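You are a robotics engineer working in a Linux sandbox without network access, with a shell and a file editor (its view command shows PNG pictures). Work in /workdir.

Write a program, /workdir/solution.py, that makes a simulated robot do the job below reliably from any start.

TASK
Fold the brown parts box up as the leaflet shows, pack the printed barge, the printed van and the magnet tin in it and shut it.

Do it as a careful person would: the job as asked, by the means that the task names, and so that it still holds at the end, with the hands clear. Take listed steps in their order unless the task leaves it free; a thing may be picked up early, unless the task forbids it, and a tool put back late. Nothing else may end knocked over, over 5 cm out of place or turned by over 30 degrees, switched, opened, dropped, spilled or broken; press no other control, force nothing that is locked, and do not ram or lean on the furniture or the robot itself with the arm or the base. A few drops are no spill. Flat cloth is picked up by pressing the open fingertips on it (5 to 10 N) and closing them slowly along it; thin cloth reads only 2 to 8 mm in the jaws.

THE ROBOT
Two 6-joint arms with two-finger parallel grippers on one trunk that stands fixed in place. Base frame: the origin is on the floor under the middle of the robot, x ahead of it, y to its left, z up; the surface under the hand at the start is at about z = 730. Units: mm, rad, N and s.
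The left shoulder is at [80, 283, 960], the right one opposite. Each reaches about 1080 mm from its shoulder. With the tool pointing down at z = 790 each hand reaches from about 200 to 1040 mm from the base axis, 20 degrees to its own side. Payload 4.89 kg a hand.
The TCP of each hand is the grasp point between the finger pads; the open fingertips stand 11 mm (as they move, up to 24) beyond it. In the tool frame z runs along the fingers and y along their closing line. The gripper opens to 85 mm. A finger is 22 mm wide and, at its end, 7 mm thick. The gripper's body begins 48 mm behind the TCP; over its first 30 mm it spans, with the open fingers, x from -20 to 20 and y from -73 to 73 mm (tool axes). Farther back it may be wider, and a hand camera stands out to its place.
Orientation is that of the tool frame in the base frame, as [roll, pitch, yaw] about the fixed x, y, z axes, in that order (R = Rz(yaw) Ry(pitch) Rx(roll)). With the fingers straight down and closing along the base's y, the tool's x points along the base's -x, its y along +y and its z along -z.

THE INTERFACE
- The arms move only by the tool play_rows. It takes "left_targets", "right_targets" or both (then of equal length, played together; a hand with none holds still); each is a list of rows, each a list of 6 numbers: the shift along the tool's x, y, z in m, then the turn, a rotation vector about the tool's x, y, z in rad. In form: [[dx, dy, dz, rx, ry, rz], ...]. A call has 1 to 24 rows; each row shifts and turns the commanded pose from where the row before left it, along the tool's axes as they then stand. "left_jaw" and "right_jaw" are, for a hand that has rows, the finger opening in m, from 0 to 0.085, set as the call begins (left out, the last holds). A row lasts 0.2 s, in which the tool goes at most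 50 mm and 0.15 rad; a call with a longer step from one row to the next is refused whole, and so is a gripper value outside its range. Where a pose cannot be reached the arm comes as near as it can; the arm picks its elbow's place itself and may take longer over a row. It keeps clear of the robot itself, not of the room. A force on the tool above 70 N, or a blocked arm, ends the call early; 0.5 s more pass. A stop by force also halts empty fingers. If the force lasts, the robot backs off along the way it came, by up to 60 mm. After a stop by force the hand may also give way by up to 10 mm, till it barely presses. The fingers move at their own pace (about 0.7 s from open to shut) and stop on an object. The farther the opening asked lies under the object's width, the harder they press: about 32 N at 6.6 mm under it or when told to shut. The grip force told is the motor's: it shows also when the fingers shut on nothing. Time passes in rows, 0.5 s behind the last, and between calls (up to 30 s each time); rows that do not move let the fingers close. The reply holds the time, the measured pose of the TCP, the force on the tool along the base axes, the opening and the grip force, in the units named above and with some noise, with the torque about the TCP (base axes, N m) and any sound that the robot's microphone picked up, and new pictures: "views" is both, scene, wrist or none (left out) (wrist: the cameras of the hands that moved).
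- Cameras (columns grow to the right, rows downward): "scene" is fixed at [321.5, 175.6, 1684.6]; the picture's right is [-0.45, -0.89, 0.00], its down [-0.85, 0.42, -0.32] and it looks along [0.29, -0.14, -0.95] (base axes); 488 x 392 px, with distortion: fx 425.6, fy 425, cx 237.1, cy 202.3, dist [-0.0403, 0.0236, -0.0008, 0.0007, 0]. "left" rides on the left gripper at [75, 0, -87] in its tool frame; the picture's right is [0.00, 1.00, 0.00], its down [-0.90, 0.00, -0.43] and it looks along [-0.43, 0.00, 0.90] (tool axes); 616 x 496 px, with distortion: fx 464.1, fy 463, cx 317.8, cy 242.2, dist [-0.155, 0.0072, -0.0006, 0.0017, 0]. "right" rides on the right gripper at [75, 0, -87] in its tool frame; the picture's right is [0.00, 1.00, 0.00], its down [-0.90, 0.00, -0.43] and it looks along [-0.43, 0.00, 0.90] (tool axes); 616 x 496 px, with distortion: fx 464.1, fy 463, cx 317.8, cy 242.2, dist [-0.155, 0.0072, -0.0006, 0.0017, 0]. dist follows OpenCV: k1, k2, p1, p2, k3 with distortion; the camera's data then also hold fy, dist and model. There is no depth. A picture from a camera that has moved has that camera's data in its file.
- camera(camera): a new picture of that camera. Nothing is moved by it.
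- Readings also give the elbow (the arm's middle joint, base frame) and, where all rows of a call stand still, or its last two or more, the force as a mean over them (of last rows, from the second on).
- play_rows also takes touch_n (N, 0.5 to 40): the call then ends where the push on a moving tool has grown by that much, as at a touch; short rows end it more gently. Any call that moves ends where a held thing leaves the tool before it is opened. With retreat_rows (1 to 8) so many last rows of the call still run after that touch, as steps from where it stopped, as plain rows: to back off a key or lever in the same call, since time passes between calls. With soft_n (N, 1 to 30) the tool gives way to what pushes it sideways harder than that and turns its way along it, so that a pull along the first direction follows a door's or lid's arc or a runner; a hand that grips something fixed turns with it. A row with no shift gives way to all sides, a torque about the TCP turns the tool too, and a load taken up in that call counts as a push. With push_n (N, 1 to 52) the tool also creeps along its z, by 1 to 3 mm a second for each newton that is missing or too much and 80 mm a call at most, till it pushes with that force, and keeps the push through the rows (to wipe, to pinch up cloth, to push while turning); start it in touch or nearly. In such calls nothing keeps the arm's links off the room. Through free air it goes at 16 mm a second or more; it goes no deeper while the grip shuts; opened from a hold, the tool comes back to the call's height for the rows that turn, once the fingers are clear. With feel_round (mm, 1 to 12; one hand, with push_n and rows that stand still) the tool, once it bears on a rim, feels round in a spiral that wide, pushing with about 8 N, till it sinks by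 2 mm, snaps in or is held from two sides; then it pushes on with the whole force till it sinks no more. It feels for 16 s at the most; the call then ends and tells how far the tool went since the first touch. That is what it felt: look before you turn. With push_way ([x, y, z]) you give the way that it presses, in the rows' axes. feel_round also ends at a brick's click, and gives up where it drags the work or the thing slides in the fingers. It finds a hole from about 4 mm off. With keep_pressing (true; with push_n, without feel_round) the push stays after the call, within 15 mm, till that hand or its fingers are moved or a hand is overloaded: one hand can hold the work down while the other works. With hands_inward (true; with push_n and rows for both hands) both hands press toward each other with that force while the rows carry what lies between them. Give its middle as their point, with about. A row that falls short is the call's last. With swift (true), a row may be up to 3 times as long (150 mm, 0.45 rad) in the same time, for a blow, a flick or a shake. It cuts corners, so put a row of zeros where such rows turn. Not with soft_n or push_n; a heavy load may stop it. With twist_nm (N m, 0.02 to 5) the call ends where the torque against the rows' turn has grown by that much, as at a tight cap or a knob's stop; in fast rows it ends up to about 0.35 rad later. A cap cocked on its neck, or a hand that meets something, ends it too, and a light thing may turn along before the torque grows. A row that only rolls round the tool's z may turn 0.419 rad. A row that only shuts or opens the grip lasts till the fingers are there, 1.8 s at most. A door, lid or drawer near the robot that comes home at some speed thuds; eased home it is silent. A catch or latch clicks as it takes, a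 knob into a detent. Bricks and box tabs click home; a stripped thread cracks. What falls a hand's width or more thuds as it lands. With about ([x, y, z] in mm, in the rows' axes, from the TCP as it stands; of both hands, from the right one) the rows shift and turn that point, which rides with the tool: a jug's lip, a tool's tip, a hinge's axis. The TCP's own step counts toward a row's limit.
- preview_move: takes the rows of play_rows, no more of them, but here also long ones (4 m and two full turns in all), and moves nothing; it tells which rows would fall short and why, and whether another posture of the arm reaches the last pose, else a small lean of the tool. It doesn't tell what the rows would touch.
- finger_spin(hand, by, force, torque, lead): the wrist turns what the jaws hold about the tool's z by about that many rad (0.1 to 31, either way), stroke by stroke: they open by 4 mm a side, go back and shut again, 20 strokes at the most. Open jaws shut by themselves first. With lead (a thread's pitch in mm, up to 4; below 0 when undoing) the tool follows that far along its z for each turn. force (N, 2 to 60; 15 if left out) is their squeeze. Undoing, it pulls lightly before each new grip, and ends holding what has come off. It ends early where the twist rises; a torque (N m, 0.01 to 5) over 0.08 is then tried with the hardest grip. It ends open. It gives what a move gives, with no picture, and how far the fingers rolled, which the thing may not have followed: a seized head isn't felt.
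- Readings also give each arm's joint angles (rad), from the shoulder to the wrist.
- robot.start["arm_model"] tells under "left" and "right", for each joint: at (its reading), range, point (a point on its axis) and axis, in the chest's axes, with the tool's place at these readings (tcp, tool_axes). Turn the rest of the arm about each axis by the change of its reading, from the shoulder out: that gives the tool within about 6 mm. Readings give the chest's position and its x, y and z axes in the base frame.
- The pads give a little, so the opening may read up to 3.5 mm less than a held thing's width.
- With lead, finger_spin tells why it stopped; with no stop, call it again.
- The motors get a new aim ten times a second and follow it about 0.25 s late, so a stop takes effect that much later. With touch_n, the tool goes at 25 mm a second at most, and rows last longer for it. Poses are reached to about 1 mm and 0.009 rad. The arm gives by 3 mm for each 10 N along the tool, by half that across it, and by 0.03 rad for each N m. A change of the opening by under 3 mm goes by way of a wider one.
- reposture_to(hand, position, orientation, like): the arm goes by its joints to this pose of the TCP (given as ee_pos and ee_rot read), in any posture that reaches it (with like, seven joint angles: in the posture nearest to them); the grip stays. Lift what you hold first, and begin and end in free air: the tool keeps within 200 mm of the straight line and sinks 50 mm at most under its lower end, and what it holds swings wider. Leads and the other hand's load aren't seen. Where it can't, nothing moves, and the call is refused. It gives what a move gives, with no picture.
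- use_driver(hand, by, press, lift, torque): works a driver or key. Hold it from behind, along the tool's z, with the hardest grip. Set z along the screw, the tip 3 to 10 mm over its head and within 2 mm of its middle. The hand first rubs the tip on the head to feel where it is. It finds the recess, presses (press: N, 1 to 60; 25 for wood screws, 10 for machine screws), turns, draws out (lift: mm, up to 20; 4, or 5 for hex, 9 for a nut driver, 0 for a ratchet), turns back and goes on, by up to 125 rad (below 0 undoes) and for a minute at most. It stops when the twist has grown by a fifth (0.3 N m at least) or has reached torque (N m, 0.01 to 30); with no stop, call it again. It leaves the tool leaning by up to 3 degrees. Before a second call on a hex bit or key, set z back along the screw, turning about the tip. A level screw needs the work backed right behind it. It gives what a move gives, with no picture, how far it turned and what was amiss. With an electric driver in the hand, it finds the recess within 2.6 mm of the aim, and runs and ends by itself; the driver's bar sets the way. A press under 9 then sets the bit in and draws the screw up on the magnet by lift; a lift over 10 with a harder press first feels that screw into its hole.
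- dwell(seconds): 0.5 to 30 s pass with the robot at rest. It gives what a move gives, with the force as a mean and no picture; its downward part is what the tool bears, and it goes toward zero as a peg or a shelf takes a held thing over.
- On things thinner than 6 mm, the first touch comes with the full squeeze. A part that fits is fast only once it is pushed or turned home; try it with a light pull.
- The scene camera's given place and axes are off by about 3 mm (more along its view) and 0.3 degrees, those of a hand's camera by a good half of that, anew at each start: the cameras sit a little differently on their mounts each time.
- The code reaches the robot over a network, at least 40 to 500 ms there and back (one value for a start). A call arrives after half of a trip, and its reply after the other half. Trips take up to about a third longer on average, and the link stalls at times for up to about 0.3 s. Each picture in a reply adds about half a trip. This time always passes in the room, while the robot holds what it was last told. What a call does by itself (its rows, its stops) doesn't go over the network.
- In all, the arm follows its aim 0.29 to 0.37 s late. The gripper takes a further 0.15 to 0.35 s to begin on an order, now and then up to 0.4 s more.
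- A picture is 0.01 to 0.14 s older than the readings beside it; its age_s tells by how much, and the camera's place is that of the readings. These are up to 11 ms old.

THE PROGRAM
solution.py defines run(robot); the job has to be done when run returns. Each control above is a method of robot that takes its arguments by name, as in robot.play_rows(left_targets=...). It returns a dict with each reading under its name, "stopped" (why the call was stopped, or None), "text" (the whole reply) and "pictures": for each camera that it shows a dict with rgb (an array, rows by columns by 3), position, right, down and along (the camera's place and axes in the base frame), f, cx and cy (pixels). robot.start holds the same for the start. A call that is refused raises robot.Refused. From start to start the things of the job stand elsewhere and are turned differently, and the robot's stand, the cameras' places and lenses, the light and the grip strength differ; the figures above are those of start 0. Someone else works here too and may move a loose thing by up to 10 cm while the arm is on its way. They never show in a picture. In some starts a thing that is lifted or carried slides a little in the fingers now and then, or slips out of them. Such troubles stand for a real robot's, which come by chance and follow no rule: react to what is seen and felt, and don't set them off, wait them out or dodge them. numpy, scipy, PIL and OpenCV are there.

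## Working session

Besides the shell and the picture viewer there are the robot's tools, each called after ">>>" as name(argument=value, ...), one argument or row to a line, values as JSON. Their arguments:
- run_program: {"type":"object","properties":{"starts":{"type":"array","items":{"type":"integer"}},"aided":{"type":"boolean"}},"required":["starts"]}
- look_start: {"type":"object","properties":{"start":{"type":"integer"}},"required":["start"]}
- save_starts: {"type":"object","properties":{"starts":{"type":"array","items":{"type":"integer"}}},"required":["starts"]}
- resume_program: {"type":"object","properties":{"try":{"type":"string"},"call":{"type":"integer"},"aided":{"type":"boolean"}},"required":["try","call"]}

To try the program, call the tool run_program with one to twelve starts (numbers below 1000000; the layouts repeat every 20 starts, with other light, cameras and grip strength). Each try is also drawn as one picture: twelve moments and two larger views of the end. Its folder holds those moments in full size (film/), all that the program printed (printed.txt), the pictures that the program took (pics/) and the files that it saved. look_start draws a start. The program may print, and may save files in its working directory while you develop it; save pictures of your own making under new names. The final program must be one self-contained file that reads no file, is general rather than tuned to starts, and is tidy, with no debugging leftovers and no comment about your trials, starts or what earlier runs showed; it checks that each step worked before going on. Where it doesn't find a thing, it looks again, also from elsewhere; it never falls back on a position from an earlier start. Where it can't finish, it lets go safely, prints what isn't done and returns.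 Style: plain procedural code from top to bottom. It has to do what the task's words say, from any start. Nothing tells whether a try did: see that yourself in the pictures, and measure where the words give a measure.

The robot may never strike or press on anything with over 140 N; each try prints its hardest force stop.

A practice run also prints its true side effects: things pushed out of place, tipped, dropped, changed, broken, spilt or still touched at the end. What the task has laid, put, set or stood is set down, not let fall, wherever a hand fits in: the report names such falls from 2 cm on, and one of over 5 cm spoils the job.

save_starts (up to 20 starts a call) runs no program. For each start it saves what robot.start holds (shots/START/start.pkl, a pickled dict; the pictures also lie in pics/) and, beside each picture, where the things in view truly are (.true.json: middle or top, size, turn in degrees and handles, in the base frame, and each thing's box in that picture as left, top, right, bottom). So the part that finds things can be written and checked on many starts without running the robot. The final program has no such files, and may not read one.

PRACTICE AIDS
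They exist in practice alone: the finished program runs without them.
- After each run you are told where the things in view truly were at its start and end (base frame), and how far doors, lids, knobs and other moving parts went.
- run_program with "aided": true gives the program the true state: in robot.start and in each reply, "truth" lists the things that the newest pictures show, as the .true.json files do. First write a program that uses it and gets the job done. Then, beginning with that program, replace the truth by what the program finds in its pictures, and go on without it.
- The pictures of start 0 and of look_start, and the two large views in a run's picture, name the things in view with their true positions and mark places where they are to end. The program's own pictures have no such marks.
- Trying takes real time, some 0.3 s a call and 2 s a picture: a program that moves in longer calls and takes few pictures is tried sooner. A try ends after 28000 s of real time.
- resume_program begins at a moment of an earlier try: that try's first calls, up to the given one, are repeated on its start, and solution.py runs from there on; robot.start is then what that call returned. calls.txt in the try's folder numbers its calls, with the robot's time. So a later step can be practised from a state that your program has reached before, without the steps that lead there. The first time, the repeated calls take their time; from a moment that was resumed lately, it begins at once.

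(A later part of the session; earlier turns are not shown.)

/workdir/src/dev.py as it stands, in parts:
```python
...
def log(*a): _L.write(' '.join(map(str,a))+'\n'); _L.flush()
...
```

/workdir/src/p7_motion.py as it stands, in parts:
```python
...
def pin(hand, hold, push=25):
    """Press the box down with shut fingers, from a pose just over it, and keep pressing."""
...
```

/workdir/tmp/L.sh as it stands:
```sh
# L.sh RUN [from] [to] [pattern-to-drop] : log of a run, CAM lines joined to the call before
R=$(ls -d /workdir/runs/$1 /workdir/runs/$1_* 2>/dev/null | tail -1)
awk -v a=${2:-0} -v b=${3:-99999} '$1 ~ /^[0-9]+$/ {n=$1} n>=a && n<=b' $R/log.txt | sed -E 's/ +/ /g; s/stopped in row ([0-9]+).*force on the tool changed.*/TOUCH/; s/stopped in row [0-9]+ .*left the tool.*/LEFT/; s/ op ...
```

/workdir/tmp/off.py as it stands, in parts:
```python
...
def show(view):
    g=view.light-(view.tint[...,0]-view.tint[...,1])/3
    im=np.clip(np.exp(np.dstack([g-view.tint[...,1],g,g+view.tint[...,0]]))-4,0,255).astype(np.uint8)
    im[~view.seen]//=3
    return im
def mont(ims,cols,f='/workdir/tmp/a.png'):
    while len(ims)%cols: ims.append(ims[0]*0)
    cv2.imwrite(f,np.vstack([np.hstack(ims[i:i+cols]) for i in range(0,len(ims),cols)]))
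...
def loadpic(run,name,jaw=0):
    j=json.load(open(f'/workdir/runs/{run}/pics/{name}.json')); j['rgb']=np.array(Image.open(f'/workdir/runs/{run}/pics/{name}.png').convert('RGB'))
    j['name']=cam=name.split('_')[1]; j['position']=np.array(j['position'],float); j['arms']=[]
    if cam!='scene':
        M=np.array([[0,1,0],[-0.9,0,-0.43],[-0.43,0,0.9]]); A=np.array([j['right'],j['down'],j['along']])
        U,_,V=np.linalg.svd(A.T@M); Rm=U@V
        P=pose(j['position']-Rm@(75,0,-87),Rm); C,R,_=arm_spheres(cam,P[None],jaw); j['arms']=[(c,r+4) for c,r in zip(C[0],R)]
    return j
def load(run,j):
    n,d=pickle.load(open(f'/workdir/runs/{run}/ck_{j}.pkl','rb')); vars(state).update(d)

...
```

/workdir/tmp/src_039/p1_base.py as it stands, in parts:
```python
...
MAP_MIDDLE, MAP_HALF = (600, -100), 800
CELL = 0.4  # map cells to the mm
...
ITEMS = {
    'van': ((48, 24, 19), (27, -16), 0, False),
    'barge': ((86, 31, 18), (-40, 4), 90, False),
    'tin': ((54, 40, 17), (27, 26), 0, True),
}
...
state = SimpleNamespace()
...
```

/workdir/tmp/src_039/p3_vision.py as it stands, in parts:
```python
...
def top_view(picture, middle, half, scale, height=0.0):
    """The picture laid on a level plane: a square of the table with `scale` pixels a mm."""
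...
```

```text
truly, parts that move: brown parts box left lid wing turns from 90 (shut) to 0 (open) degrees: 0 at the start, 0 to 0 on the way, 0 at the end; brown parts box right front ear turns from 90 (shut) to 0 (open) degrees: -0 at the start, -60.4 to 164.3 on the way, 88.4 at the end; brown parts box lid flap turns from 90 (shut) to 0 (open) degrees: 0 at the start, 0 to 0 on the way, -0 at the end; brown parts box left back ear turns from 90 (shut) to 0 (open) degrees: 0 at the start, -49.4 to 167.2 on the way, 89.2 at the end; brown parts box lid turns from 90 (shut) to 0 (open) degrees: -0 at the start, -0.2 to -0 on the way, -0.1 at the end; brown parts box inner wall turns from 90 (shut) to 0 (open) degrees: -0 at the start, -0 to 135.1 on the way, 72.4 at the end; brown parts box wall top turns from 90 (shut) to 0 (open) degrees: -0 at the start, -0 to 19.5 on the way, 7.9 at the end; brown parts box front wall turns from 90 (shut) to 0 (open) degrees: -0 at the start, -0 to 90.1 on the way, 48.9 at the end
fold_front: INJECTED ('at_inner_wall', 1, 'roll_front')
^
  File "solution.py", line 977, in unpin
    glide(hand, raised(state.aim[hand], 10 + state.push / 2))
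    ~~~~~^^^^^^^^^^^^^^^^^^^^^^^^^^^^^^^^^^^^^^^^^^^^^^^^^^^^
  File "solution.py", line 856, in glide
    raise Trouble(f'the {hand} arm fell short')
<run_path>.Trouble: the left arm fell short

start 33: the program ran to its end; ended at 625 s after 223 calls; force stops 0; side effects: order box front is still touched; order box roll is still touched; order box inner is still touched; picture: runs/043_start33/film.png
truly, at the start (base frame, mm): brown parts box middle [403.0, 25.0, 731.0], turned -79.0 degrees; printed barge middle [413.0, 232.0, 739.0], turned -52.0 degrees; brown parts box inside top [404.0, 25.0, 733.0], turned -79.0 degrees; printed van middle [350.0, -232.0, 739.0], turned -60.0 degrees; magnet tin middle [505.0, -166.0, 738.0], turned -91.0 degrees; vat film leaflet middle [814.0, -420.0, 863.0], turned -90.0 degrees; yellow tray middle [455.0, -425.0, 742.0], turned -90.0 degrees; thumb nut middle [483.0, -589.0, 832.0], turned -90.0 degrees; brown parts box right back ear middle [504.0, -62.0, 731.0], turned to 0.0 degrees (shut 90.0, open 0.0); parts box leaflet middle [803.0, 69.0, 863.0], turned -88.0 degrees; brown parts box left lid wing middle [548.0, 148.0, 731.0], turned to 0.0 degrees (shut 90.0, open 0.0); vat frame middle [483.0, -675.0, 809.0], turned -90.0 degrees; brown parts box right lid wing middle [583.0, -36.0, 731.0], turned to 0.0 degrees (shut 90.0, open 0.0); new film middle [473.0, -675.0, 800.0], turned -90.0 degrees; small printer middle [505.0, -675.0, 837.0], turned -90.0 degrees; brown parts box right side middle [422.0, -78.0, 731.0], turned to 0.0 degrees (shut 90.0, open 0.0)
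truly, at the end (base frame, mm): brown parts box middle [387.0, 67.0, 850.0], turned -78.0 degrees; printed barge middle [462.0, 209.0, 739.0], turned -46.0 degrees; magnet tin middle [505.0, -166.0, 738.0], turned -91.0 degrees; brown parts box left front ear middle [337.0, 75.0, 914.0], turned to 88.6 degrees (shut 90.0, open 0.0); brown parts box inner wall middle [347.0, 17.0, 906.0], turned to 101.1 degrees (shut 90.0, open 0.0); brown parts box wall top middle [326.0, 13.0, 905.0], turned to 10.5 degrees (shut 90.0, open 0.0); brown parts box front wall middle [329.0, 29.0, 885.0], turned to 52.8 degrees (shut 90.0, open 0.0); brown parts box left side middle [384.0, 121.0, 914.0], turned to 92.0 degrees (shut 90.0, open 0.0); brown parts box right front ear middle [354.0, -8.0, 852.0], turned to 88.8 degrees (shut 90.0, open 0.0); brown parts box right side middle [410.0, -7.0, 819.0], turned to 91.1 degrees (shut 90.0, open 0.0); brown parts box left back ear middle [439.0, 124.0, 882.0], turned to 88.7 degrees (shut 90.0, open 0.0); brown parts box right back ear middle [457.0, 36.0, 816.0], turned to 89.1 degrees (shut 90.0, open 0.0); brown parts box back wall middle [461.0, 100.0, 826.0], turned to 2.4 degrees (shut 90.0, open 0.0); brown parts box lid middle [531.0, 129.0, 806.0], turned to 0.8 degrees (shut 90.0, open 0.0); brown parts box left lid wing middle [519.0, 204.0, 861.0], turned to -0.0 degrees (shut 90.0, open 0.0); brown parts box right lid wing middle [549.0, 56.0, 751.0], turned to 1.7 degrees (shut 90.0, open 0.0)
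truly, parts that move: brown parts box right back ear turns from 90 (shut) to 0 (open) degrees: 0 at the start, -55.5 to 166.4 on the way, 89.1 at the end; brown parts box left lid wing turns from 90 (shut) to 0 (open) degrees: 0 at the start, 0 to 0 on the way, -0 at the end; brown parts box right lid wing turns from 90 (shut) to 0 (open) degrees: 0 at the start, 0 to 1.7 on the way, 1.7 at the end; brown parts box right side turns from 90 (shut) to 0 (open) degrees: 0 at the start, 0 to 153.6 on the way, 91.1 at the end; brown parts box right front ear turns from 90 (shut) to 0 (open) degrees: -0 at the start, -55.6 to 165.3 on the way, 88.8 at the end; brown parts box back wall turns from 90 (shut) to 0 (open) degrees: -0 at the start, -0.4 to 3 on the way, 2.4 at the end; brown parts box lid turns from 90 (shut) to 0 (open) degrees: -0 at the start, -0.2 to 0.8 on the way, 0.8 at the end; brown parts box left back ear turns from 90 (shut) to 0 (open) degrees: 0 at the start, -64.4 to 165.2 on the way, 88.7 at the end
fold_front: INJECTED ('at_inner_wall', 1, 'roll_front')
fold_front: the right arm fell short
   let_go()
    ~~~~~~^^
  File "solution.py", line 1682, in let_go
    glide(hand, backed(state.aim[hand], 90), 10)
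    ~~~~~^^^^^^^^^^^^^^^^^^^^^^^^^^^^^^^^^^^^^^^
  File "solution.py", line 856, in glide
    raise Trouble(f'the {hand} arm fell short')
<run_path>.Trouble: the right arm fell short
```

```bash
cd /workdir
cat > tmp/F.sh <<'EOF'
# F.sh RUN : log of the front step from the roll on
n=$(grep "CHECKPOINT j${3:-2}" /workdir/runs/$1/log.txt | sed 's/.*call //')
DROP='(l|r)(be|fe|s)=[0-9-]+ ?' sh /workdir/tmp/L.sh $1 $((n+${2:-18})) ${4:-9999} 'glide<(travel|survey)|^ *(fit|ITEMS|File|Trace|return|~|\^|During|raise|\.\.\.)|~~' | cut -c1-130
EOF
sh tmp/F.sh 043_start26 22 | head -40; sh tmp/F.sh 043_start38 22 | head -30
```

```text
126 roll_front<fold_front r [ -0.3 -27.5 33.4] F[ 1.1 8.8 -3.9] | bw=2 fw=91 iw=136 wt=19
128 roll_front<fold_front r [ -0.9 -32.5 33.1] F[ 3.9 14.1 -4. ] | bw=3 fw=91 iw=133 wt=30
130 roll_front<fold_front r [ -1.1 -37.9 33.7] F[ 1.2 10.4 -3.2] | bw=4 fw=91 iw=128 wt=45
132 roll_front<fold_front r [ -1. -41. 34.3] F[ 1.9 22.6 -5.3] | bw=5 fw=91 iw=125 wt=51
134 roll_front<fold_front r [ -1. -44.1 32.8] F[ 2.2 28.5 -9.4] | bw=4 fw=91 iw=124 wt=54
136 roll_front<fold_front r [ -1.2 -46.1 32.4] F[ 2.8 31.2 -7.4] | bw=3 fw=91 iw=124 wt=54
138 roll_front<fold_front r [ -1.2 -48.4 27.2] F[-3.6 22.1 4.6] | bw=3 fw=91 iw=123 wt=56
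140 roll_front<fold_front r [ -1.1 -48.4 27. ] F[-6.8 17.6 21.7] | bw=2 fw=91 iw=122 wt=57
142 roll_front<fold_front r [ -0.9 -48. 27. ] F[-6.8 2. 25.2] | bw=2 fw=91 iw=122 wt=58
144 glide l [-3.3 58. 39.6] F[ 0. -0.3 0.7] 
!! fold_front: the left arm fell short
145 glide<let_go l [ -6. 102.5 118.7] F[ 0.4 -0.5 0. ] 
 unpin()
 glide(hand, raised(state.aim[hand], 10 + state.push / 2))
<run_path>.Trouble: the left arm fell short


 persevere(*job[1:]); checkpoint('j%d'%i)
 let_go()
 glide(hand, backed(state.aim[hand], 90), 10)
<run_path>.Trouble: the left arm fell short


118 roll_front<fold_front l [ -0.4 -26.3 34.7] F[1. 4.8 2.4] | fw=89 iw=60 wt=98
120 roll_front<fold_front l [ -0.4 -28.7 34.9] F[ 0.6 14.2 2.8] | fw=89 iw=62 wt=97
122 roll_front<fold_front l [ -0.6 -31.5 34.9] F[ 0.3 21.7 4.2] | fw=89 iw=64 wt=95
124 roll_front<fold_front l [ -0.6 -36.5 36. ] F[ 0.2 20.1 6.8] | fw=88 iw=80 wt=84
126 roll_front<fold_front l [ -0.5 -40.9 36.3] F[ 1.5 24.4 9. ] | fw=89 iw=97 wt=74
128 roll_front<fold_front l [ -0.7 -47. 34.1] F[-1.3 17.9 4. ] | fw=90 iw=100 wt=80
130 roll_front<fold_front l [ -0.9 -48.3 34.1] F[ 1.5 30.5 6.5] | fw=90 iw=100 wt=80
132 roll_front<fold_front l [ -1.1 -49.6 34. ] F[ 1.5 36.5 6.1] | fw=90 iw=100 wt=80
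134 roll_front<fold_front l [ -1.5 -50.4 30.6] F[ 3.2 38. 19.7] | fw=90 iw=96 wt=84
136 roll_front<fold_front l [ -1.7 -50.4 27.3] F[ 3.7 35.1 25. ] | fw=90 iw=92 wt=88
138 roll_front<fold_front l [ -1.6 -50.3 27.1] F[ 2.1 20.9 24.8] | fw=90 iw=92 wt=88
140 glide r [ 2. 56.2 38.3] F[ 0. 0.2 -0.3] 
!! fold_front: the right arm fell short
141 glide<let_go l [ -0.6 -47.2 106.2] F[ 0.6 0.6 -0.6] 
142 glide<let_go r [ 0.7 101.5 114.1] F[-0.2 0.2 0. ] 
 unpin()
 glide(hand, raised(state.aim[hand], 10 + state.push / 2))
<run_path>.Trouble: the right arm fell short


 persevere(*job[1:]); checkpoint('j%d'%i)
 let_go()
 glide(hand, backed(state.aim[hand], 90), 10)
<run_path>.Trouble: the right arm fell short
```

```bash
cd /workdir; grep -c "heard\|CLICK" runs/043_start*/log.txt | tr '\n' ' '; for s in 28 31 37 25; do echo "== $s"; sh tmp/F.sh 043_start$s 22 | grep -A22 "glide" | head -24 | grep -v "^ *$\|SEE\|glide.*op85"; done
```

```text
runs/043_start21/log.txt:0 runs/043_start22/log.txt:0 runs/043_start24/log.txt:0 runs/043_start25/log.txt:1 runs/043_start26/log.txt:0 runs/043_start28/log.txt:1 runs/043_start30/log.txt:1 runs/043_start31/log.txt:1 runs/043_start33/log.txt:0 runs/043_start37/log.txt:1 runs/043_start38/log.txt:0 runs/043_start39/log.txt:1 == 28
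147 glide l [-4. 54.4 41.6] F[ 0.3 0.6 -0.6] 
148 glide l [-3.1 54.5 90.8] F[-0.2 0.2 0.8] | fw=91 iw=121 wt=58
153 pin<fold_front l [-72.4 -68.2 83.8] F[0.6 0.4 0. ] 
154 pin<fold_front l [-72.5 -68.5 73.7] F[-1.2 -0.8 18.5] 
155 wait<fold_front l [-72.6 -68.8 72.3] F[-3.9 1.3 42.5] r [ 0.2 -46.3 27.2] F[-1.3 3.3 21.1] op0.0 | fw=90 iw=108 wt=72
157 leave_inner_wall<fold_front r [ 0.3 -40.6 30.7] F[ 0.1 -0. -1. ] heard: click, click | fw=90 iw=85 wt=95
159 leave_inner_wall<fold_front r [ -0.4 -31.1 34.9] F[-0. -0.1 -0.7] 
160 glide r [ -1. -30.9 103.7] F[ 0. 0. -0.5] 
161 glide r [ -0.6 -31.5 174.8] F[-0.1 -0.3 0.1] 
162 glide l [-72.3 -68.1 83.3] F[ 0.3 0.2 -0.1] 
163 glide l [-110.2 -105.4 128.6] F[-0.6 0.1 1.6] | fw=89 iw=85 wt=95
== CHECKPOINT j3 call 167
== 31
147 glide l [-5.6 51.6 42.8] F[ 1.1 -0.1 -0.5] 
148 glide l [-5.7 51.5 94.4] F[-0.1 0.1 0.4] | fw=90 iw=111 wt=69
152 pin<fold_front l [-73.8 -69.4 84. ] F[-1. 0.6 -0.3] 
153 pin<fold_front l [-73.9 -68.8 72.2] F[-0.4 -0. 14.8] 
154 wait<fold_front l [-73.8 -64.6 65.4] F[ 0.1 12.3 34.9] r [ 1.1 -49.8 27.2] F[ 0.8 3.8 21.6] op0.1 heard: click, click | fw=90 
156 leave_inner_wall<fold_front r [ 2. -46.5 30.6] F[ 0.9 -0.5 0. ] | fw=90 iw=85 wt=96
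158 leave_inner_wall<fold_front r [ 2.1 -36.2 34.2] F[-0.3 0.4 -0.3] 
159 glide r [ 2.2 -36.6 105.1] F[-0.4 -0.5 0.4] 
160 glide r [ 0.6 -36.4 173.9] F[ 0.8 0.4 -0.2] 
161 glide l [-73.5 -67.9 84.4] F[-0.2 -0.3 -1. ] 
162 glide l [-111.3 -105.9 127.1] F[ 0.4 0. -0.8] | fw=89 iw=85 wt=95
== CHECKPOINT j3 call 165
== 37
164 glide r [ -0.1 -32.3 102.9] F[-0.2 0.3 0. ] 
165 glide r [ -0.5 -31.9 173.3] F[ 0. -0.4 0.4] 
166 glide l [-1.6 53.9 43. ] F[ 0.1 -0. 0.4] 
167 glide l [ -2.8 88.9 103.1] F[ 0.4 -0.3 0.2] | fw=90 iw=99 wt=80
== CHECKPOINT j3 call 171
== 25
141 glide r [ 0.2 -30.5 104.3] F[-0.2 -0.2 0.2] 
142 glide r [ 1. -29.3 173.6] F[0. 0. 0.] 
143 glide l [-7.5 52.5 43.3] F[ 0. -0.4 0.2] 
144 glide l [-24.4 82.3 104.2] F[0.1 0.6 1.2] | fw=89 iw=98 wt=81
== CHECKPOINT j3 call 148
```

```bash
cd /workdir; for s in 30; do echo "== $s"; sh tmp/F.sh 043_start$s 18 | grep -v "^ *$\|SEE\|glide.*op85"; done
```

```text
== 30
 | fw=91 iw=69 wt=17
118 roll_front<fold_front r [ 0.4 -24.1 35.7] F[-0.3 1.9 1.7] | fw=87 iw=126 wt=14
120 roll_front<fold_front r [ 0.1 -24.6 33.2] F[ 1.4 10.8 -3.2] | fw=87 iw=128 wt=14
122 roll_front<fold_front r [ -0.9 -28.7 31.2] F[ 1.4 15.8 -7.2] | bw=1 fw=89 iw=135 wt=11
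124 roll_front<fold_front r [ -1. -34.5 31.6] F[ 0.8 16.8 -5.2] | bw=3 fw=91 iw=138 wt=19
126 roll_front<fold_front r [ -1.3 -38.9 31.9] F[ 1.2 20.6 -4.6] | bw=4 fw=91 iw=134 wt=31
128 roll_front<fold_front r [ -1.6 -44.5 32.4] F[ 1. 17.8 -2.9] | bw=3 fw=91 iw=128 wt=46
130 roll_front<fold_front r [ -1.5 -47.5 32. ] F[ 0.5 26.6 -6.1] | bw=4 fw=91 iw=125 wt=52
132 roll_front<fold_front r [ -1.8 -50.1 31.5] F[ 3.2 28.1 -8.6] | bw=3 fw=91 iw=124 wt=55
134 roll_front<fold_front r [ -1.8 -51. 30.7] F[ 0.7 31.8 -9.2] | bw=3 fw=91 iw=124 wt=55
136 roll_front<fold_front r [ -1.4 -52.8 27. ] F[-3. 28.8 5.7] | bw=3 fw=91 iw=123 wt=56
138 roll_front<fold_front r [ -1.3 -52.9 26.9] F[-5.3 27.9 17. ] | bw=3 fw=91 iw=122 wt=57
140 roll_front<fold_front r [ -1.2 -52.6 26.9] F[-5. 10.9 20.5] | bw=2 fw=91 iw=122 wt=57
142 glide l [ 0.8 52.4 43.5] F[-0.4 0.3 0.7] 
143 glide l [ 0. 52.2 92.8] F[-1. -0.1 -0.4] | fw=91 iw=122 wt=57
148 pin<fold_front l [-76.8 -63.9 84.9] F[-0.8 0.2 0.4] 
149 pin<fold_front l [-76.4 -63.4 67. ] F[ 0.5 0.2 -0.1] 
150 wait<fold_front l [-76.8 -63.4 64.6] F[-2.2 9.8 31.9] r [ 1. -55.5 27.3] F[-1.5 3.6 22. ] op0.0 | fw=90 iw=110 wt=70
152 leave_inner_wall<fold_front r [ 1.9 -49.8 30.4] F[-0.5 -1.1 0.3] | fw=90 iw=107 wt=71
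154 leave_inner_wall<fold_front r [ 1.7 -39.5 34.5] F[ 0.1 -0.4 0. ] 
155 glide r [ 2.4 -41.6 105. ] F[ 0.7 -0.1 -0.1] 
157 fold_front r [ 35.4 -57. 71.4] F[-0. -0.5 1.6] op35.8 TOUCH
!! fold_front: the jaws do not go over the front wall
158 glide<let_go r [ 35.6 -58.7 160.9] F[ 0.3 -0.3 -0.1] op35.8 
159 glide l [-76.1 -64.6 82.7] F[ 0.4 -0.6 -0.4] 
160 glide<let_go l [-139. -93.1 142. ] F[-0.1 -0.5 -0.7] | 
 PLACE [604.3 93.6 13.6] [0. 0. 0.] 0s
 PLACE [604.3 93.6 13.6] [0. 0. 0.] 0s
169 pin l [-0.7 55.6 34.5] F[-0.4 0.6 0.4] 
170 pin l [-0.8 55.9 28.2] F[-7.3 0.7 28.4] | fw=52 iw=81 wt=39
175 gather_front<fold_front r [-35.4 -85.7 59.7] F[0.6 0.2 0.7] op81.0 | fw=52 iw=81 wt=39
177 gather_front<fold_front r [-35.7 -45.7 60.2] F[-1.1 -6.7 1.7] op82.0 | fw=90 iw=81 wt=39
179 gather_front<fold_front r [-36.2 -54.6 58.3] F[-0.3 -7.5 3.7] op66.0 | fw=91 iw=81 wt=39
181 gather_front<fold_front r [-36. -60. 55.7] F[ 0.4 -6.6 -0.6] op53.6 | fw=91 iw=81 wt=39
183 gather_front<fold_front r [-36.2 -57.6 53.5] F[-0.8 -7.2 -2.8] op43.2 | fw=91 iw=81 wt=39
185 gather_front<fold_front r [-36.2 -54.9 50.4] F[ 1.4 -8.3 0. ] op34.6 | bw=1 fw=91 iw=84 wt=42
187 gather_front<fold_front r [-36.4 -55.2 46.8] F[-1.1 -4.3 1.6] op25.7 LEFT
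188 gather_front<fold_front r [-36.1 -53.4 46.7] F[ -2.6 -11.6 3.6] op27.7 | bw=1 fw=91 iw=97 wt=46
190 gather_front<fold_front r [-34.9 -55.8 43.2] F[-0.6 -1.7 -0.4] op21.0 LEFT
191 gather_front<fold_front r [-35.2 -55. 42.2] F[ 0.7 -8.8 6.7] op22.1 | bw=1 fw=90 iw=106 wt=50
193 gather_front<fold_front r [-36.6 -57. 32.8] F[-0.7 -7.4 -0.1] op18.0 LEFT
194 gather_front<fold_front r [-36.5 -56.7 32.8] F[ -3.5 -16.2 1.9] op17.7 | bw=1 fw=90 iw=116 wt=51
196 gather_front<fold_front r [-36.4 -60.6 32.5] F[ -5.8 -17. 2.1] op9.2 | bw=1 fw=91 iw=120 wt=59
198 glide l [-2.2 50.6 43.5] F[-0.4 -0.2 0. ] 
199 glide l [-0. 51.2 92.7] F[-0.2 -0.6 -0.6] | fw=91 iw=120 wt=59
203 pin<fold_front l [ 75.3 -54.8 86.2] F[-0.6 -0.1 0.1] 
204 pin<fold_front l [ 75.6 -55.3 75.2] F[-2.1 -0.2 18.4] 
205 wait<fold_front l [ 76.2 -55.6 74.6] F[-5.4 0.9 45.1] r [-35.2 -54.9 32.5] F[3.5 0. 0.3] op9.2 | fw=90 iw=117 wt=63
207 pinch_tabs<fold_front r [-36. -54.6 33.2] F[-0.3 -0.6 0.3] op14.0 heard: click, click | fw=90 iw=90 wt=90
209 pinch_tabs<fold_front r [-35.8 -54.2 32.8] F[ 0.6 -0.1 -0.7] op24.1 
210 glide r [-37.5 -53.8 102.8] F[-0.8 0.1 -0.1] op24.1 
211 glide l [ 74.5 -55.2 87. ] F[-0.5 -1. 0.1] 
212 glide l [119.8 -55.4 140.8] F[-0.4 -0. -0.2] | fw=89 iw=89 wt=90
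== CHECKPOINT j3 call 216
```

```bash
cd /workdir; for s in 22; do echo "== $s"; sh tmp/F.sh 043_start$s 18 | grep -v "^ *$\|SEE\|glide.*op85" | grep -E "gather|pinch|!!|wait|PLACE|fw=" | cut -c1-120 | awk '!/pinch/ || (n++%5==0)'; done;  for s in 33; do echo "== $s"; sh tmp/F.sh 043_start$s 18 | grep -v "^ *$\|SEE" | tail -22; done
```

```text
== 22
149 roll_front<fold_front r [ 0.2 -36.3 79.4] F[ 1.7 -2.7 3.5] | fw=91 iw=36 wt=47
151 roll_front<fold_front r [ 0.3 -24.6 37. ] F[-0.9 1.9 2.9] | fw=90 iw=56 wt=98
!! fold_front: INJECTED ('at_inner_wall', 1, 'roll_front')
 PLACE [519.6 -45.6 280.1] [0. 0. 0.] 0s
166 pin l [-0.4 56.3 28.3] F[-4.4 -5.8 28.8] | fw=50 iw=26
171 gather_front<fold_front r [ 36. -86.7 59.4] F[-0.2 -0.9 0. ] op80.3 | fw=50 iw=26 wt=52
173 gather_front<fold_front r [ 36.4 -43.9 59.3] F[-1.2 -2.2 0. ] op81.3 | fw=70 iw=26 wt=52
175 gather_front<fold_front r [ 36.5 -52.3 57.4] F[ 0.2 -1.7 -1.3] op65.7 | fw=71 iw=26 wt=52
177 gather_front<fold_front r [ 37.1 -59.4 55.3] F[ 0.2 -6.2 -0.4] op56.0 | bw=2 fw=58 iw=37 wt=62
179 gather_front<fold_front r [ 37.1 -56.4 52.4] F[ 2.1 -3.8 -0.6] op50.0 | bw=2 fw=58 iw=55 wt=59
181 gather_front<fold_front r [ 36.9 -50.4 50.7] F[1.9 5.3 0. ] op45.2 | bw=2 fw=67 iw=98 wt=24
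183 gather_front<fold_front r [ 36.9 -48.4 46. ] F[ 2. 4.4 -0.1] op45.8 | bw=2 fw=69 iw=106 wt=16
185 gather_front<fold_front r [ 37. -49.4 42.1] F[1.4 6.5 8. ] op45.7 | bw=2 fw=70 iw=104 wt=18
187 gather_front<fold_front r [ 36.5 -49.5 41.4] F[ 4.2 11.4 18.4] op46.4 | bw=2 fw=69 iw=102 wt=21
189 gather_front<fold_front r [ 36.5 -50.7 41.3] F[ 2.3 17.5 17.4] op46.4 | bw=2 fw=68 iw=101 wt=22
192 glide l [ 0.1 60.5 92.6] F[-0.7 0.1 -0.4] | fw=66 iw=95 wt=28
198 wait<fold_front l [-72.4 -69. 69.8] F[-3.2 -2.8 45.4] r [ 35.9 -57.7 38. ] F[-0. -0.7 12.8] op46.8 | fw=65 iw=93 wt=
200 pinch_tabs<fold_front r [ 36.1 -57.4 38.1] F[-0.1 -1.4 0.3] op46.8 | fw=65 iw=93 wt=30
210 pinch_tabs<fold_front r [ 36.3 -57.3 38.1] F[ 0.9 -0.9 0.1] op46.8 | fw=65 iw=93 wt=30
220 pinch_tabs<fold_front r [ 36.3 -57.3 38. ] F[ 1.3 -1.1 0. ] op46.8 | fw=65 iw=93 wt=30
230 pinch_tabs<fold_front r [ 36.3 -57.3 38. ] F[ 1.5 -0.3 0.4] op46.8 | fw=65 iw=93 wt=30
240 pinch_tabs<fold_front r [ 36.3 -57.3 38. ] F[ 1.7 -1.1 -0.2] op46.8 
243 glide l [-109.9 -106. 127.7] F[-0.5 0.7 -0.2] | bw=2 fw=50 iw=59 l=2 wt=43
!! fold_front: the front wall did not stay folded | 
 PLACE [541.2 -71.6 279.5] [0. 0. 0.] 0s
 PLACE [541.2 -71.6 279.5] [0. 0. 0.] 0s
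255 pin l [-0.5 56.1 28.2] F[-4.4 -4.3 26.1] | bw=4 fw=50 iw=59 llw=1 l=3
260 gather_front<fold_front r [ 35.5 -86.1 59. ] F[ 0.7 -0.3 -1. ] op80.9 | bw=4 fw=50 iw=59 l=3 wt=43
262 gather_front<fold_front r [ 35.3 -44.5 59.2] F[ 0.3 -4.8 1.8] op81.8 | bw=4 fw=87 iw=58 l=3 wt=43
264 gather_front<fold_front r [ 35.6 -52.8 56.9] F[ 0.1 -3.9 1.4] op65.6 | bw=4 fw=90 iw=58 l=3 wt=43
266 gather_front<fold_front r [ 35.5 -58. 54.7] F[ 1.7 -3.1 -1.7] op53.0 | bw=4 fw=90 iw=58 l=3 wt=43
268 gather_front<fold_front r [ 35.4 -56.6 52.5] F[ 0.6 -3.7 -1.5] op41.0 | bw=5 fw=90 iw=60 l=3 wt=47
270 gather_front<fold_front r [ 35.5 -52.8 50.3] F[ 1.2 -2.7 0.1] op34.6 | bw=4 fw=90 iw=67 l=3 wt=57
272 gather_front<fold_front r [ 35.5 -51.6 46.9] F[-0.4 -5.7 5.2] op26.9 | bw=4 fw=90 iw=79 l=3 wt=65
274 gather_front<fold_front r [ 35.5 -54. 37.7] F[ 1. -4.6 2.7] op19.3 | bw=4 fw=90 iw=91 l=3 wt=73
276 gather_front<fold_front r [ 35.4 -54.9 34.4] F[ 0.9 -4.7 6.9] op17.5 | bw=4 fw=90 iw=92 l=3 wt=76
278 gather_front<fold_front r [ 35.6 -58.9 34.2] F[-0.1 -7.2 8.7] op9.5 | bw=4 fw=90 iw=109 l=3 wt=71
281 glide l [ 0.4 54.9 91.6] F[-0.5 1.2 0.5] | bw=4 fw=90 iw=109 l=3 wt=71
288 wait<fold_front l [-73. -73.3 59.4] F[ -1. -12.3 21.6] r [ 35.8 -55.4 34. ] F[0.4 3.8 2.2] op9.3 | bw=4 fw=90 iw=108
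298 pinch_tabs<fold_front r [ 35.5 -54.3 34.9] F[-0.1 -0.3 0.7] op14.7 | bw=3 fw=90 iw=104 l=3 wt=75
308 pinch_tabs<fold_front r [ 35.7 -51.4 36.1] F[-2. 4.2 1.4] op10.0 | bw=4 fw=90 iw=104 l=3 wt=76
318 pinch_tabs<fold_front r [ 35.4 -50.6 35.9] F[-0.4 0.3 -0.7] op15.3 | bw=3 fw=90 iw=103 l=3 wt=76
328 pinch_tabs<fold_front r [ 35.4 -50.3 35.9] F[-1.1 0.2 1. ] op11.4 | bw=3 fw=90 iw=103 l=3 wt=76
333 glide l [-110.4 -107.5 127.5] F[ 0.4 0.1 -0.3] | bw=2 fw=90 iw=103 l=2 wt=76
== 33
202 pinch_tabs<fold_front l [-35.3 -57.6 38.9] F[ 0.7 -0. -0.2] op46.3 | fw=69 iw=109 wt=13
204 pinch_tabs<fold_front l [-35.3 -57.6 38.9] F[1.1 0.4 0.8] op46.3 | fw=69 iw=109 wt=13
206 pinch_tabs<fold_front l [-35.3 -57.6 38.8] F[ 0.7 0.2 -0.5] op46.3 | fw=69 iw=109 wt=13
208 pinch_tabs<fold_front l [-35.3 -57.6 38.8] F[0.5 0.5 0.6] op46.3 | fw=69 iw=109 wt=13
210 pinch_tabs<fold_front l [-35.4 -57.8 38.9] F[-0.1 -0.5 0.5] op46.3 | fw=70 iw=109 wt=13
212 pinch_tabs<fold_front l [-35.4 -57.8 38.9] F[ 0.8 -0.3 -0.3] op46.3 | fw=70 iw=109 wt=13
214 pinch_tabs<fold_front l [-35.4 -57.8 38.9] F[-0.4 -1. -0.8] op46.3 | fw=70 iw=109 wt=13
216 pinch_tabs<fold_front l [-35.4 -57.8 38.9] F[ 0.2 -0.2 0.1] op46.3 | fw=70 iw=109 wt=13
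218 pinch_tabs<fold_front l [-35.4 -57.8 38.9] F[-0.2 -0.8 0.7] op46.3 
219 glide l [-37.1 -57.9 103.1] F[-0.9 -0.2 -3.4] op46.6 
220 glide r [ 76.4 -63.8 82.6] F[-0.2 -0.1 0.1] 
221 glide r [109.9 -79.2 113.8] F[ 0.3 -0.3 -1.8] right hand out of reach, approached as far as the arm can: row 4 (row 4: the arm
!! fold_front: the right arm fell short
222 glide<let_go l [-37.3 -58.3 193.6] F[-0.2 0.9 0. ] op46.6 
223 glide<let_go r [109.7 -79.3 113.7] F[0.4 0. 0.4] right hand out of reach, approached as far as the arm can: row 1 (row 1: the 
 end(roles)
 glide(roles.holder, backed(state.aim[roles.holder], 70), 15)
<run_path>.Trouble: the right arm fell short
 persevere(*job[1:]); checkpoint('j%d'%i)
 let_go()
 glide(hand, backed(state.aim[hand], 90), 10)
<run_path>.Trouble: the right arm fell short
```

```bash
cd /workdir; for s in 22 33 30 21; do echo "== $s"; awk '/CHECKPOINT j2/{f=1} f' runs/043_start$s/log.txt | grep -E "SEE|fit |!!|PLACE|CAM.*(begin|inspect)" | cut -c1-170 | sed -E 's/ +/ /g; s/(l|r)(be|fe|s)=[0-9-]+ ?//g' | head -24; done; sh tmp/F.sh 043_start33 18 | grep gather | cut -c1-120
```

```text
== 22
138 CAM right look_from<begin<fold_front 
 fit 0.90 [517.9 -44.6 281.1] {} 0.1s
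 SEE right True err [ 0.9 -0.6] 1.1
!! fold_front: INJECTED ('at_inner_wall', 1, 'roll_front')
 fit 0.79 [518.1 -45.3 279.8] {'fw': 53, 'wt': 45, 'iw': 55} 1.0s
 SEE scene True err [-1.9 -1.3] -0.2
161 CAM right look_from<look_down<inspect fw=50 iw=26 wt=52
 fit 0.92 [519.6 -45.6 280.1] {'fw': 53, 'wt': 45, 'iw': 55} 1.4s
 SEE right True err [-0.4 -1.6] 0.1
 PLACE [519.6 -45.6 280.1] [0. 0. 0.] 0s
168 CAM right look_from<begin<fold_front fw=50 iw=26 
 fit 0.91 [515.4 -46.7 280.6] {'fw': 58, 'wt': 45, 'iw': 55} 0.9s
 SEE right True err [-4.6 -2.7] 0.6
246 CAM right look_from<look_down<inspect bw=2 fw=50 iw=59 l=2 wt=43
 fit 0.88 [535.4 -73.5 278.6] {'fw': 51} 0.4s
 SEE right True err [-1.6 -2.5] -0.4
!! fold_front: the front wall did not stay folded
 fit 0.76 [541.4 -70.5 278.6] {'fw': 51, 'wt': 0, 'iw': 93} 0.9s
 SEE scene True err [4.4 0.5] -0.4
250 CAM right look_from<look_down<inspect bw=2 iw=59 llw=1 l=2 wt=43
 fit 0.83 [541.2 -71.6 279.5] {'fw': 51, 'wt': 6, 'iw': 93} 0.9s
 SEE right True err [ 4.2 -0.6] 0.5
 PLACE [541.2 -71.6 279.5] [0. 0. 0.] 0s
 PLACE [541.2 -71.6 279.5] [0. 0. 0.] 0s
== 33
110 CAM right look_from<begin<fold_front 
 fit 0.93 [422.1 23.5 281.7] {} 0.2s
 SEE right True err [1.1 0.5] 0.7
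!! fold_front: INJECTED ('at_inner_wall', 1, 'roll_front')
 fit 0.77 [423.6 22.7 281.7] {'fw': 50, 'wt': 15, 'iw': 55} 0.9s
 SEE scene True err [-0.4 -0.3] 0.7
133 CAM left look_from<look_down<inspect fw=48 iw=71 wt=9
 fit 0.92 [424.3 22.8 281.6] {'fw': 50, 'wt': 15, 'iw': 55} 1.2s
 SEE left True err [ 0.3 -0.2] 0.6
 PLACE [424.3 22.8 281.6] [0. 0. 0.] 0s
 PLACE [409.3 22.8 281.6] [-15. 0. 0.] 0s
140 CAM left look_from<look_down<inspect fw=48 iw=71 wt=9
 fit 0.91 [410.1 22.3 281.4] {'fw': 50, 'wt': 15, 'iw': 55} 1.4s
 SEE left True err [ 0.1 -0.7] 0.4
147 CAM left look_from<begin<fold_front fw=48 iw=71 
 fit 0.92 [405.9 22.3 281.4] {'fw': 53, 'wt': 15, 'iw': 55} 1.3s
 SEE left True err [-4.1 -0.7] 0.4
!! fold_front: the right arm fell short
== 30
105 CAM right look_from<begin<fold_front 
 fit 0.94 [596.9 109.3 13.1] {} 0.2s
 SEE right True err [-1.1 3.3] 0.1
!! fold_front: the jaws do not go over the front wall
 fit 0.73 [604.8 90.6 13.6] {'fw': 60, 'wt': 86, 'iw': 93} 1.0s
 SEE scene True err [ 1.8 -3.4] 0.6
167 CAM left look_from<look_down<inspect fw=52 iw=81 wt=39
 fit 0.94 [604.3 93.6 13.6] {'fw': 53, 'wt': 37, 'iw': 93} 1.3s
 SEE left True err [ 1.3 -0.4] 0.6
 PLACE [604.3 93.6 13.6] [0. 0. 0.] 0s
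 PLACE [604.3 93.6 13.6] [0. 0. 0.] 0s
173 CAM right look_from<begin<fold_front fw=52 iw=81 wt=39
 fit 0.88 [603.4 97.9 12.5] {'fw': 52, 'wt': 37, 'iw': 93} 1.3s
 SEE right True err [-0.6 3.9] -0.4
216 CAM left look_from<look_down<inspect fw=89 iw=89 wt=90
 fit 0.95 [606.9 102.1 13.1] {'fw': 89} 0.3s
 SEE left True err [0.9 0.1] 0.1
== 21
111 CAM right look_from<begin<fold_front 
 fit 0.95 [547.8 -23.2 315. ] {} 0.2s
 SEE right True err [-1.2 1.8] -0.0
!! fold_front: INJECTED ('at_inner_wall', 1, 'roll_front')
 fit 0.75 [550.1 -23.9 314.4] {'fw': 49, 'wt': 45, 'iw': 55} 1.0s
 SEE scene True err [-1.9 0.1] 0.4
134 CAM right look_from<look_down<inspect fw=49 iw=72 wt=8
 fit 0.94 [550.2 -22.7 314.6] {'fw': 50, 'wt': 7, 'iw': 55} 1.3s
 SEE right True err [-1.8 1.3] 0.6
 PLACE [550.2 -22.7 314.6] [0. 0. 0.] 0s
 PLACE [550.2 -22.7 314.6] [0. 0. 0.] 0s
!! fold_front: the left hand cannot look there
 fit 0.75 [551.7 -22.7 314.6] {'fw': 50, 'wt': 7, 'iw': 55} 0.9s
 SEE scene True err [-0.3 1.3] 0.6
145 CAM right look_from<look_down<inspect fw=49 iw=72 wt=8
 fit 0.93 [551.7 -21.9 314.6] {'fw': 50, 'wt': 6, 'iw': 54} 1.1s
 SEE right True err [-0.3 2.1] 0.6
 PLACE [551.7 -21.9 314.6] [0. 0. 0.] 0s
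 PLACE [551.7 -21.9 314.6] [0. 0. 0.] 0s
!! fold_front: the left hand cannot look there
149 gather_front<fold_front l [-37.2 -85.6 60. ] F[-0.5 0. -0.6] op80.0 | fw=48 iw=71 wt=9
151 gather_front<fold_front l [-36.7 -43.5 60.6] F[-0.4 -3.3 0.4] op80.8 | fw=72 iw=71 wt=9
153 gather_front<fold_front l [-37.1 -52.2 57.8] F[ 0.7 -1.5 -1.2] op66.0 | fw=72 iw=71 wt=9
155 gather_front<fold_front l [-37.4 -58.6 56.2] F[ 0.1 -3.1 0.3] op54.3 | fw=65 iw=85 wt=8
157 gather_front<fold_front l [-37.5 -57.1 53.3] F[-2.7 -5.9 0.4] op45.4 | bw=2 fw=60 iw=106 wt=8
159 gather_front<fold_front l [-37.4 -51.2 52. ] F[-3.2 3.1 0.4] op43.0 | bw=2 fw=66 iw=116 wt=5
161 gather_front<fold_front l [-36.9 -49.3 47.9] F[-2.7 0.8 1.5] op45.4 | bw=2 fw=67 iw=112 wt=9
163 gather_front<fold_front l [-36.9 -50.6 42.2] F[-2.3 4.6 6.6] op46.4 | bw=2 fw=68 iw=112 wt=10
165 gather_front<fold_front l [-36.2 -50.6 40.5] F[-6. 10.6 17.6] op46.4 | bw=2 fw=68 iw=112 wt=10
167 gather_front<fold_front l [-36. -52.3 40.3] F[-4.2 16.5 14.1] op46.4 | bw=2 fw=66 iw=112 wt=10
```

```bash
cd /workdir; cat src/p4*.py; grep -n "set_down\|PLACE\|heard" runs/043_start39/log.txt | head -12 | cut -c1-170
```

```text
def part_with(mask, seed, least):
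    """The connected parts of a mask that share at least so many cells with the seed."""
    _, labels = cv2.connectedComponents(np.uint8(mask), connectivity=4)
    return mask & np.isin(labels, np.flatnonzero(np.bincount(labels[seed], minlength=1) >= least))


def slope(view, blur):
    """The change of brightness for each mm."""
    return np.hypot(*np.gradient(cv2.GaussianBlur(view.light, (0, 0), blur * view.scale))) * view.scale


def add_to_map(picture):
    """Note where this picture shows bare table, the green mat and printed leaflets."""
    colour = state.colours[picture['name']]
    view = top_view(picture, MAP_MIDDLE, MAP_HALF, CELL)
    box = silhouette(view, state.box, state.folds)
    tint, light, change = view.tint - colour.table, view.light - colour.light, slope(view, 2.5)
    plain = view.seen & (abs(tint).max(2) < 0.11) & (light > -0.6) & (change < 0.004)
    seed = grown(box, 30 * CELL) | grown(state.bare, -40 * CELL)
    bare = grown(part_with(grown(plain, -3 * CELL), seed, 300 * CELL ** 2), 6 * CELL)
    pale = view.seen & (abs(tint).max(2) < 0.2) & (light > -0.35) & ~bare
    printed = (change > 0.012) & grown(opened(pale, 8 * CELL), 8 * CELL) & ~grown(box, 15 * CELL)
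    leaflet = opened(closed(printed, 45 * CELL) & ~opened(bare, 10 * CELL), 48 * CELL)
    state.bare |= bare
    state.covered |= grown(box, 8 * CELL)
    state.leaflets |= grown(leaflet, 20 * CELL) & ~bare & ~box
    state.mat |= opened(view.seen & (tint[..., 0] < -0.25) & (tint[..., 1] > 0), 8 * CELL)


def finish_map():
    """Work out where the table bears the box, and a cloud of points over all that stands on it."""
    mat = closed(state.mat, 120 * CELL)
    taken = mat | (state.leaflets & ~state.bare)
    support = closed(state.bare | state.covered, 50 * CELL) & hull(state.bare) & ~taken
    state.support = part_with(opened(support, 25 * CELL), state.covered, 1)
    state.room = distance_from(~state.support) / CELL
    state.gap = distance_from(taken) / CELL
    beyond = distance_from(part_with(opened(support, 110 * CELL), state.covered, 1)) / CELL
    height = np.where(grown(mat, -15 * CELL), np.where(beyond < 230, 40, 200), 0.0)
    height = np.where(state.leaflets & ~state.bare & (beyond < 330), np.minimum(1.4 * beyond, 270), height)
    rows, columns = np.nonzero(height[::4, ::4] > 0)
    xy = np.column_stack([columns, rows]) * 4 / CELL + np.subtract(MAP_MIDDLE, MAP_HALF)
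    state.scenery = cKDTree(np.column_stack([xy, state.table + height[::4, ::4][rows, columns]]))


def on_map(layer, points):
    cells = np.round((np.asarray(points)[..., :2] - np.subtract(MAP_MIDDLE, MAP_HALF)) * CELL).astype(int)
    cells = np.clip(cells, 0, len(layer) - 1)
    return layer[cells[..., 1], cells[..., 0]]


def item_evidence(view, colour):
    """For each item, how much each pixel looks like it, from 0 to 1.

    The van is pink, the tin blue with a white label, and the barge a bluer grey than the table;
    on the box's floor, any grey will do.
    """
    tint, light, mm = view.tint - colour.table, view.light - colour.light, view.scale
    red, yellow = tint[..., 0], tint[..., 1]
    lit = view.seen & (light > -1.5)
    pink = lit & (red > 0.2) & (yellow < 0.4 * red)
    blue = opened(lit & (red + yellow < -0.19) & (yellow < -0.09), 1.5 * mm)
    grey = lit & (abs(tint).max(2) < 0.14)
    label = grey & (light - cv2.morphologyEx(light, cv2.MORPH_OPEN, disc(20 * mm)) > 0.3)
    tin = closed(blue | (opened(label, 8 * mm) & grown(blue, 28 * mm)), 16 * mm)
    cold = np.clip(-cv2.GaussianBlur(red + yellow, (0, 0), 1.0 * mm) / 0.065, -0.5, 1.3)
    barge = np.where(silhouette(view, state.box, state.folds, ['floor']),
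                     lit & ~pink & (card_share(view, colour)[0] < 0.5), cold * (grey & (light > -0.8)))
    return {'van': pink, 'tin': tin, 'barge': barge * ~grown(tin, 8 * mm)}


def find_items(picture, names, middle, half, scale, least):
    """The places of those of these items that the picture shows on the table."""
    view = top_view(picture, middle, half, scale, height=11)
    reach = int(65 * scale)
    xs, ys = np.meshgrid(*[np.arange(-reach, reach + 1) / scale] * 2)
    cells = np.dstack(np.meshgrid(*[np.arange(len(view.seen))] * 2)) / scale + view.corner
    possible = on_map(grown(state.support, 40 * CELL), cells) & view.seen
    found, evidence = {}, item_evidence(view, state.colours[picture['name']])
    for name in names:
        length, width, _ = ITEMS[name][0]
        matches = []
        for angle in range(0, 180, 3):
            cos, sin = heading(angle)
            outside = np.maximum(abs(xs * cos + ys * sin) - length / 2, abs(ys * cos - xs * sin) - width / 2)
            inside = np.clip(0.5 - outside / 4, 0, 1)
            ring = np.clip(1 - abs(outside - 11) / 9, 0, 1)
            scores = cv2.filter2D(np.float32(evidence[name]), -1, inside / inside.sum() - ring / ring.sum())
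            _, score, _, at = cv2.minMaxLoc(scores * possible)
            matches.append((score, *(view.corner + np.array(at) / scale), angle))
        if max(matches)[0] > least:
            found[name] = np.array(max(matches)[1:])
    return found


33:   PLACE [651.4  38.   53.3] [-75.  15.   0.] 25s
41:25 97s glide<travel<set_down l [286.  360.3  90.1] F[ 0.5 -0.7 -0.8] op30.6 
42:26 102s set_down<shift_item<make_room l [288.4 358.2  26.7] F[ 0.2 -0.3 -0.5] op30.6 stopped in row 17 (left hand): the force on the tool changed by as much as was ask
43:27 104s set_down<shift_item<make_room l [287.7 359.1  26.6] F[ 0.6 -0.   0.6] op39.1  heard: thud, thud
44:28 107s glide<set_down<shift_item l [286.7 359.2 106.1] F[ 0.2 -0.1  0.6] op39.1 
57:   PLACE [658.8  31.6  52.2] [-15.   0.   0.] 2s
```

```bash
cd /workdir; cat > tmp/t2.py <<'EOF'
exec(open('/workdir/tmp/off.py').read())
ims=[]
for r in (39,33,22):
    load('043_start%d'%r,'j0')
    im=np.zeros(state.bare.shape+(3,),np.uint8)
    im[state.support]=(90,90,90); im[state.bare]=(200,200,200); im[state.covered]=(0,120,200); im[state.leaflets]=(200,0,0); im[state.mat]=(0,160,0)
    cs,_=cv2.findContours(np.uint8(state.room>20),cv2.RETR_LIST,cv2.CHAIN_APPROX_NONE); cv2.drawContours(im,cs,-1,(0,0,255),1)
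    if r==39: cv2.circle(im,np.int32((np.array([597,467])-MAP_MIDDLE+MAP_HALF)*CELL),5,(255,0,255),-1)
    ims.append(im[100:620,110:560])
mont(ims,3)
EOF
python3 tmp/t2.py
```

```text
(no output)
```

View /workdir/tmp/a.png

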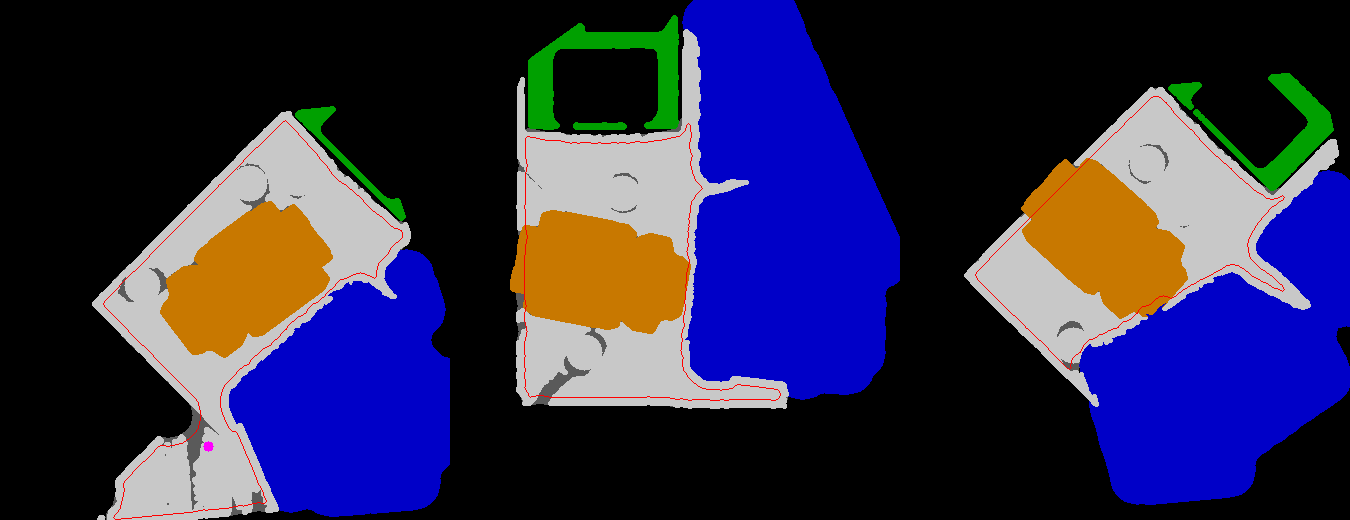

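```bash
cd /workdir; ls runs/043_start39/pics | grep png | head -8; cat > tmp/t2.py <<'EOF'
exec(open('/workdir/tmp/off.py').read())
load('043_start39','j0')
names=[p.split('/')[-1][:-4] for p in sorted(glob.glob('/workdir/runs/043_start39/pics/*.png')) if '/000_' not in p][:5]
ims=[]
for n in names[2:5]:
    p=loadpic('043_start39',n,85); v=top_view(p,(600,250),450,0.5); im=show(v)
    cv2.circle(im,np.int32((np.array([597,467])-v.corner)*0.5),5,(255,0,255),-1); ims.append(im)
mont(ims,3)
EOF
python3 tmp/t2.py
```

```text
000_left.png
000_right.png
000_scene.png
007_scene.png
010_left.png
014_left.png
021_right.png
025_scene.png
```

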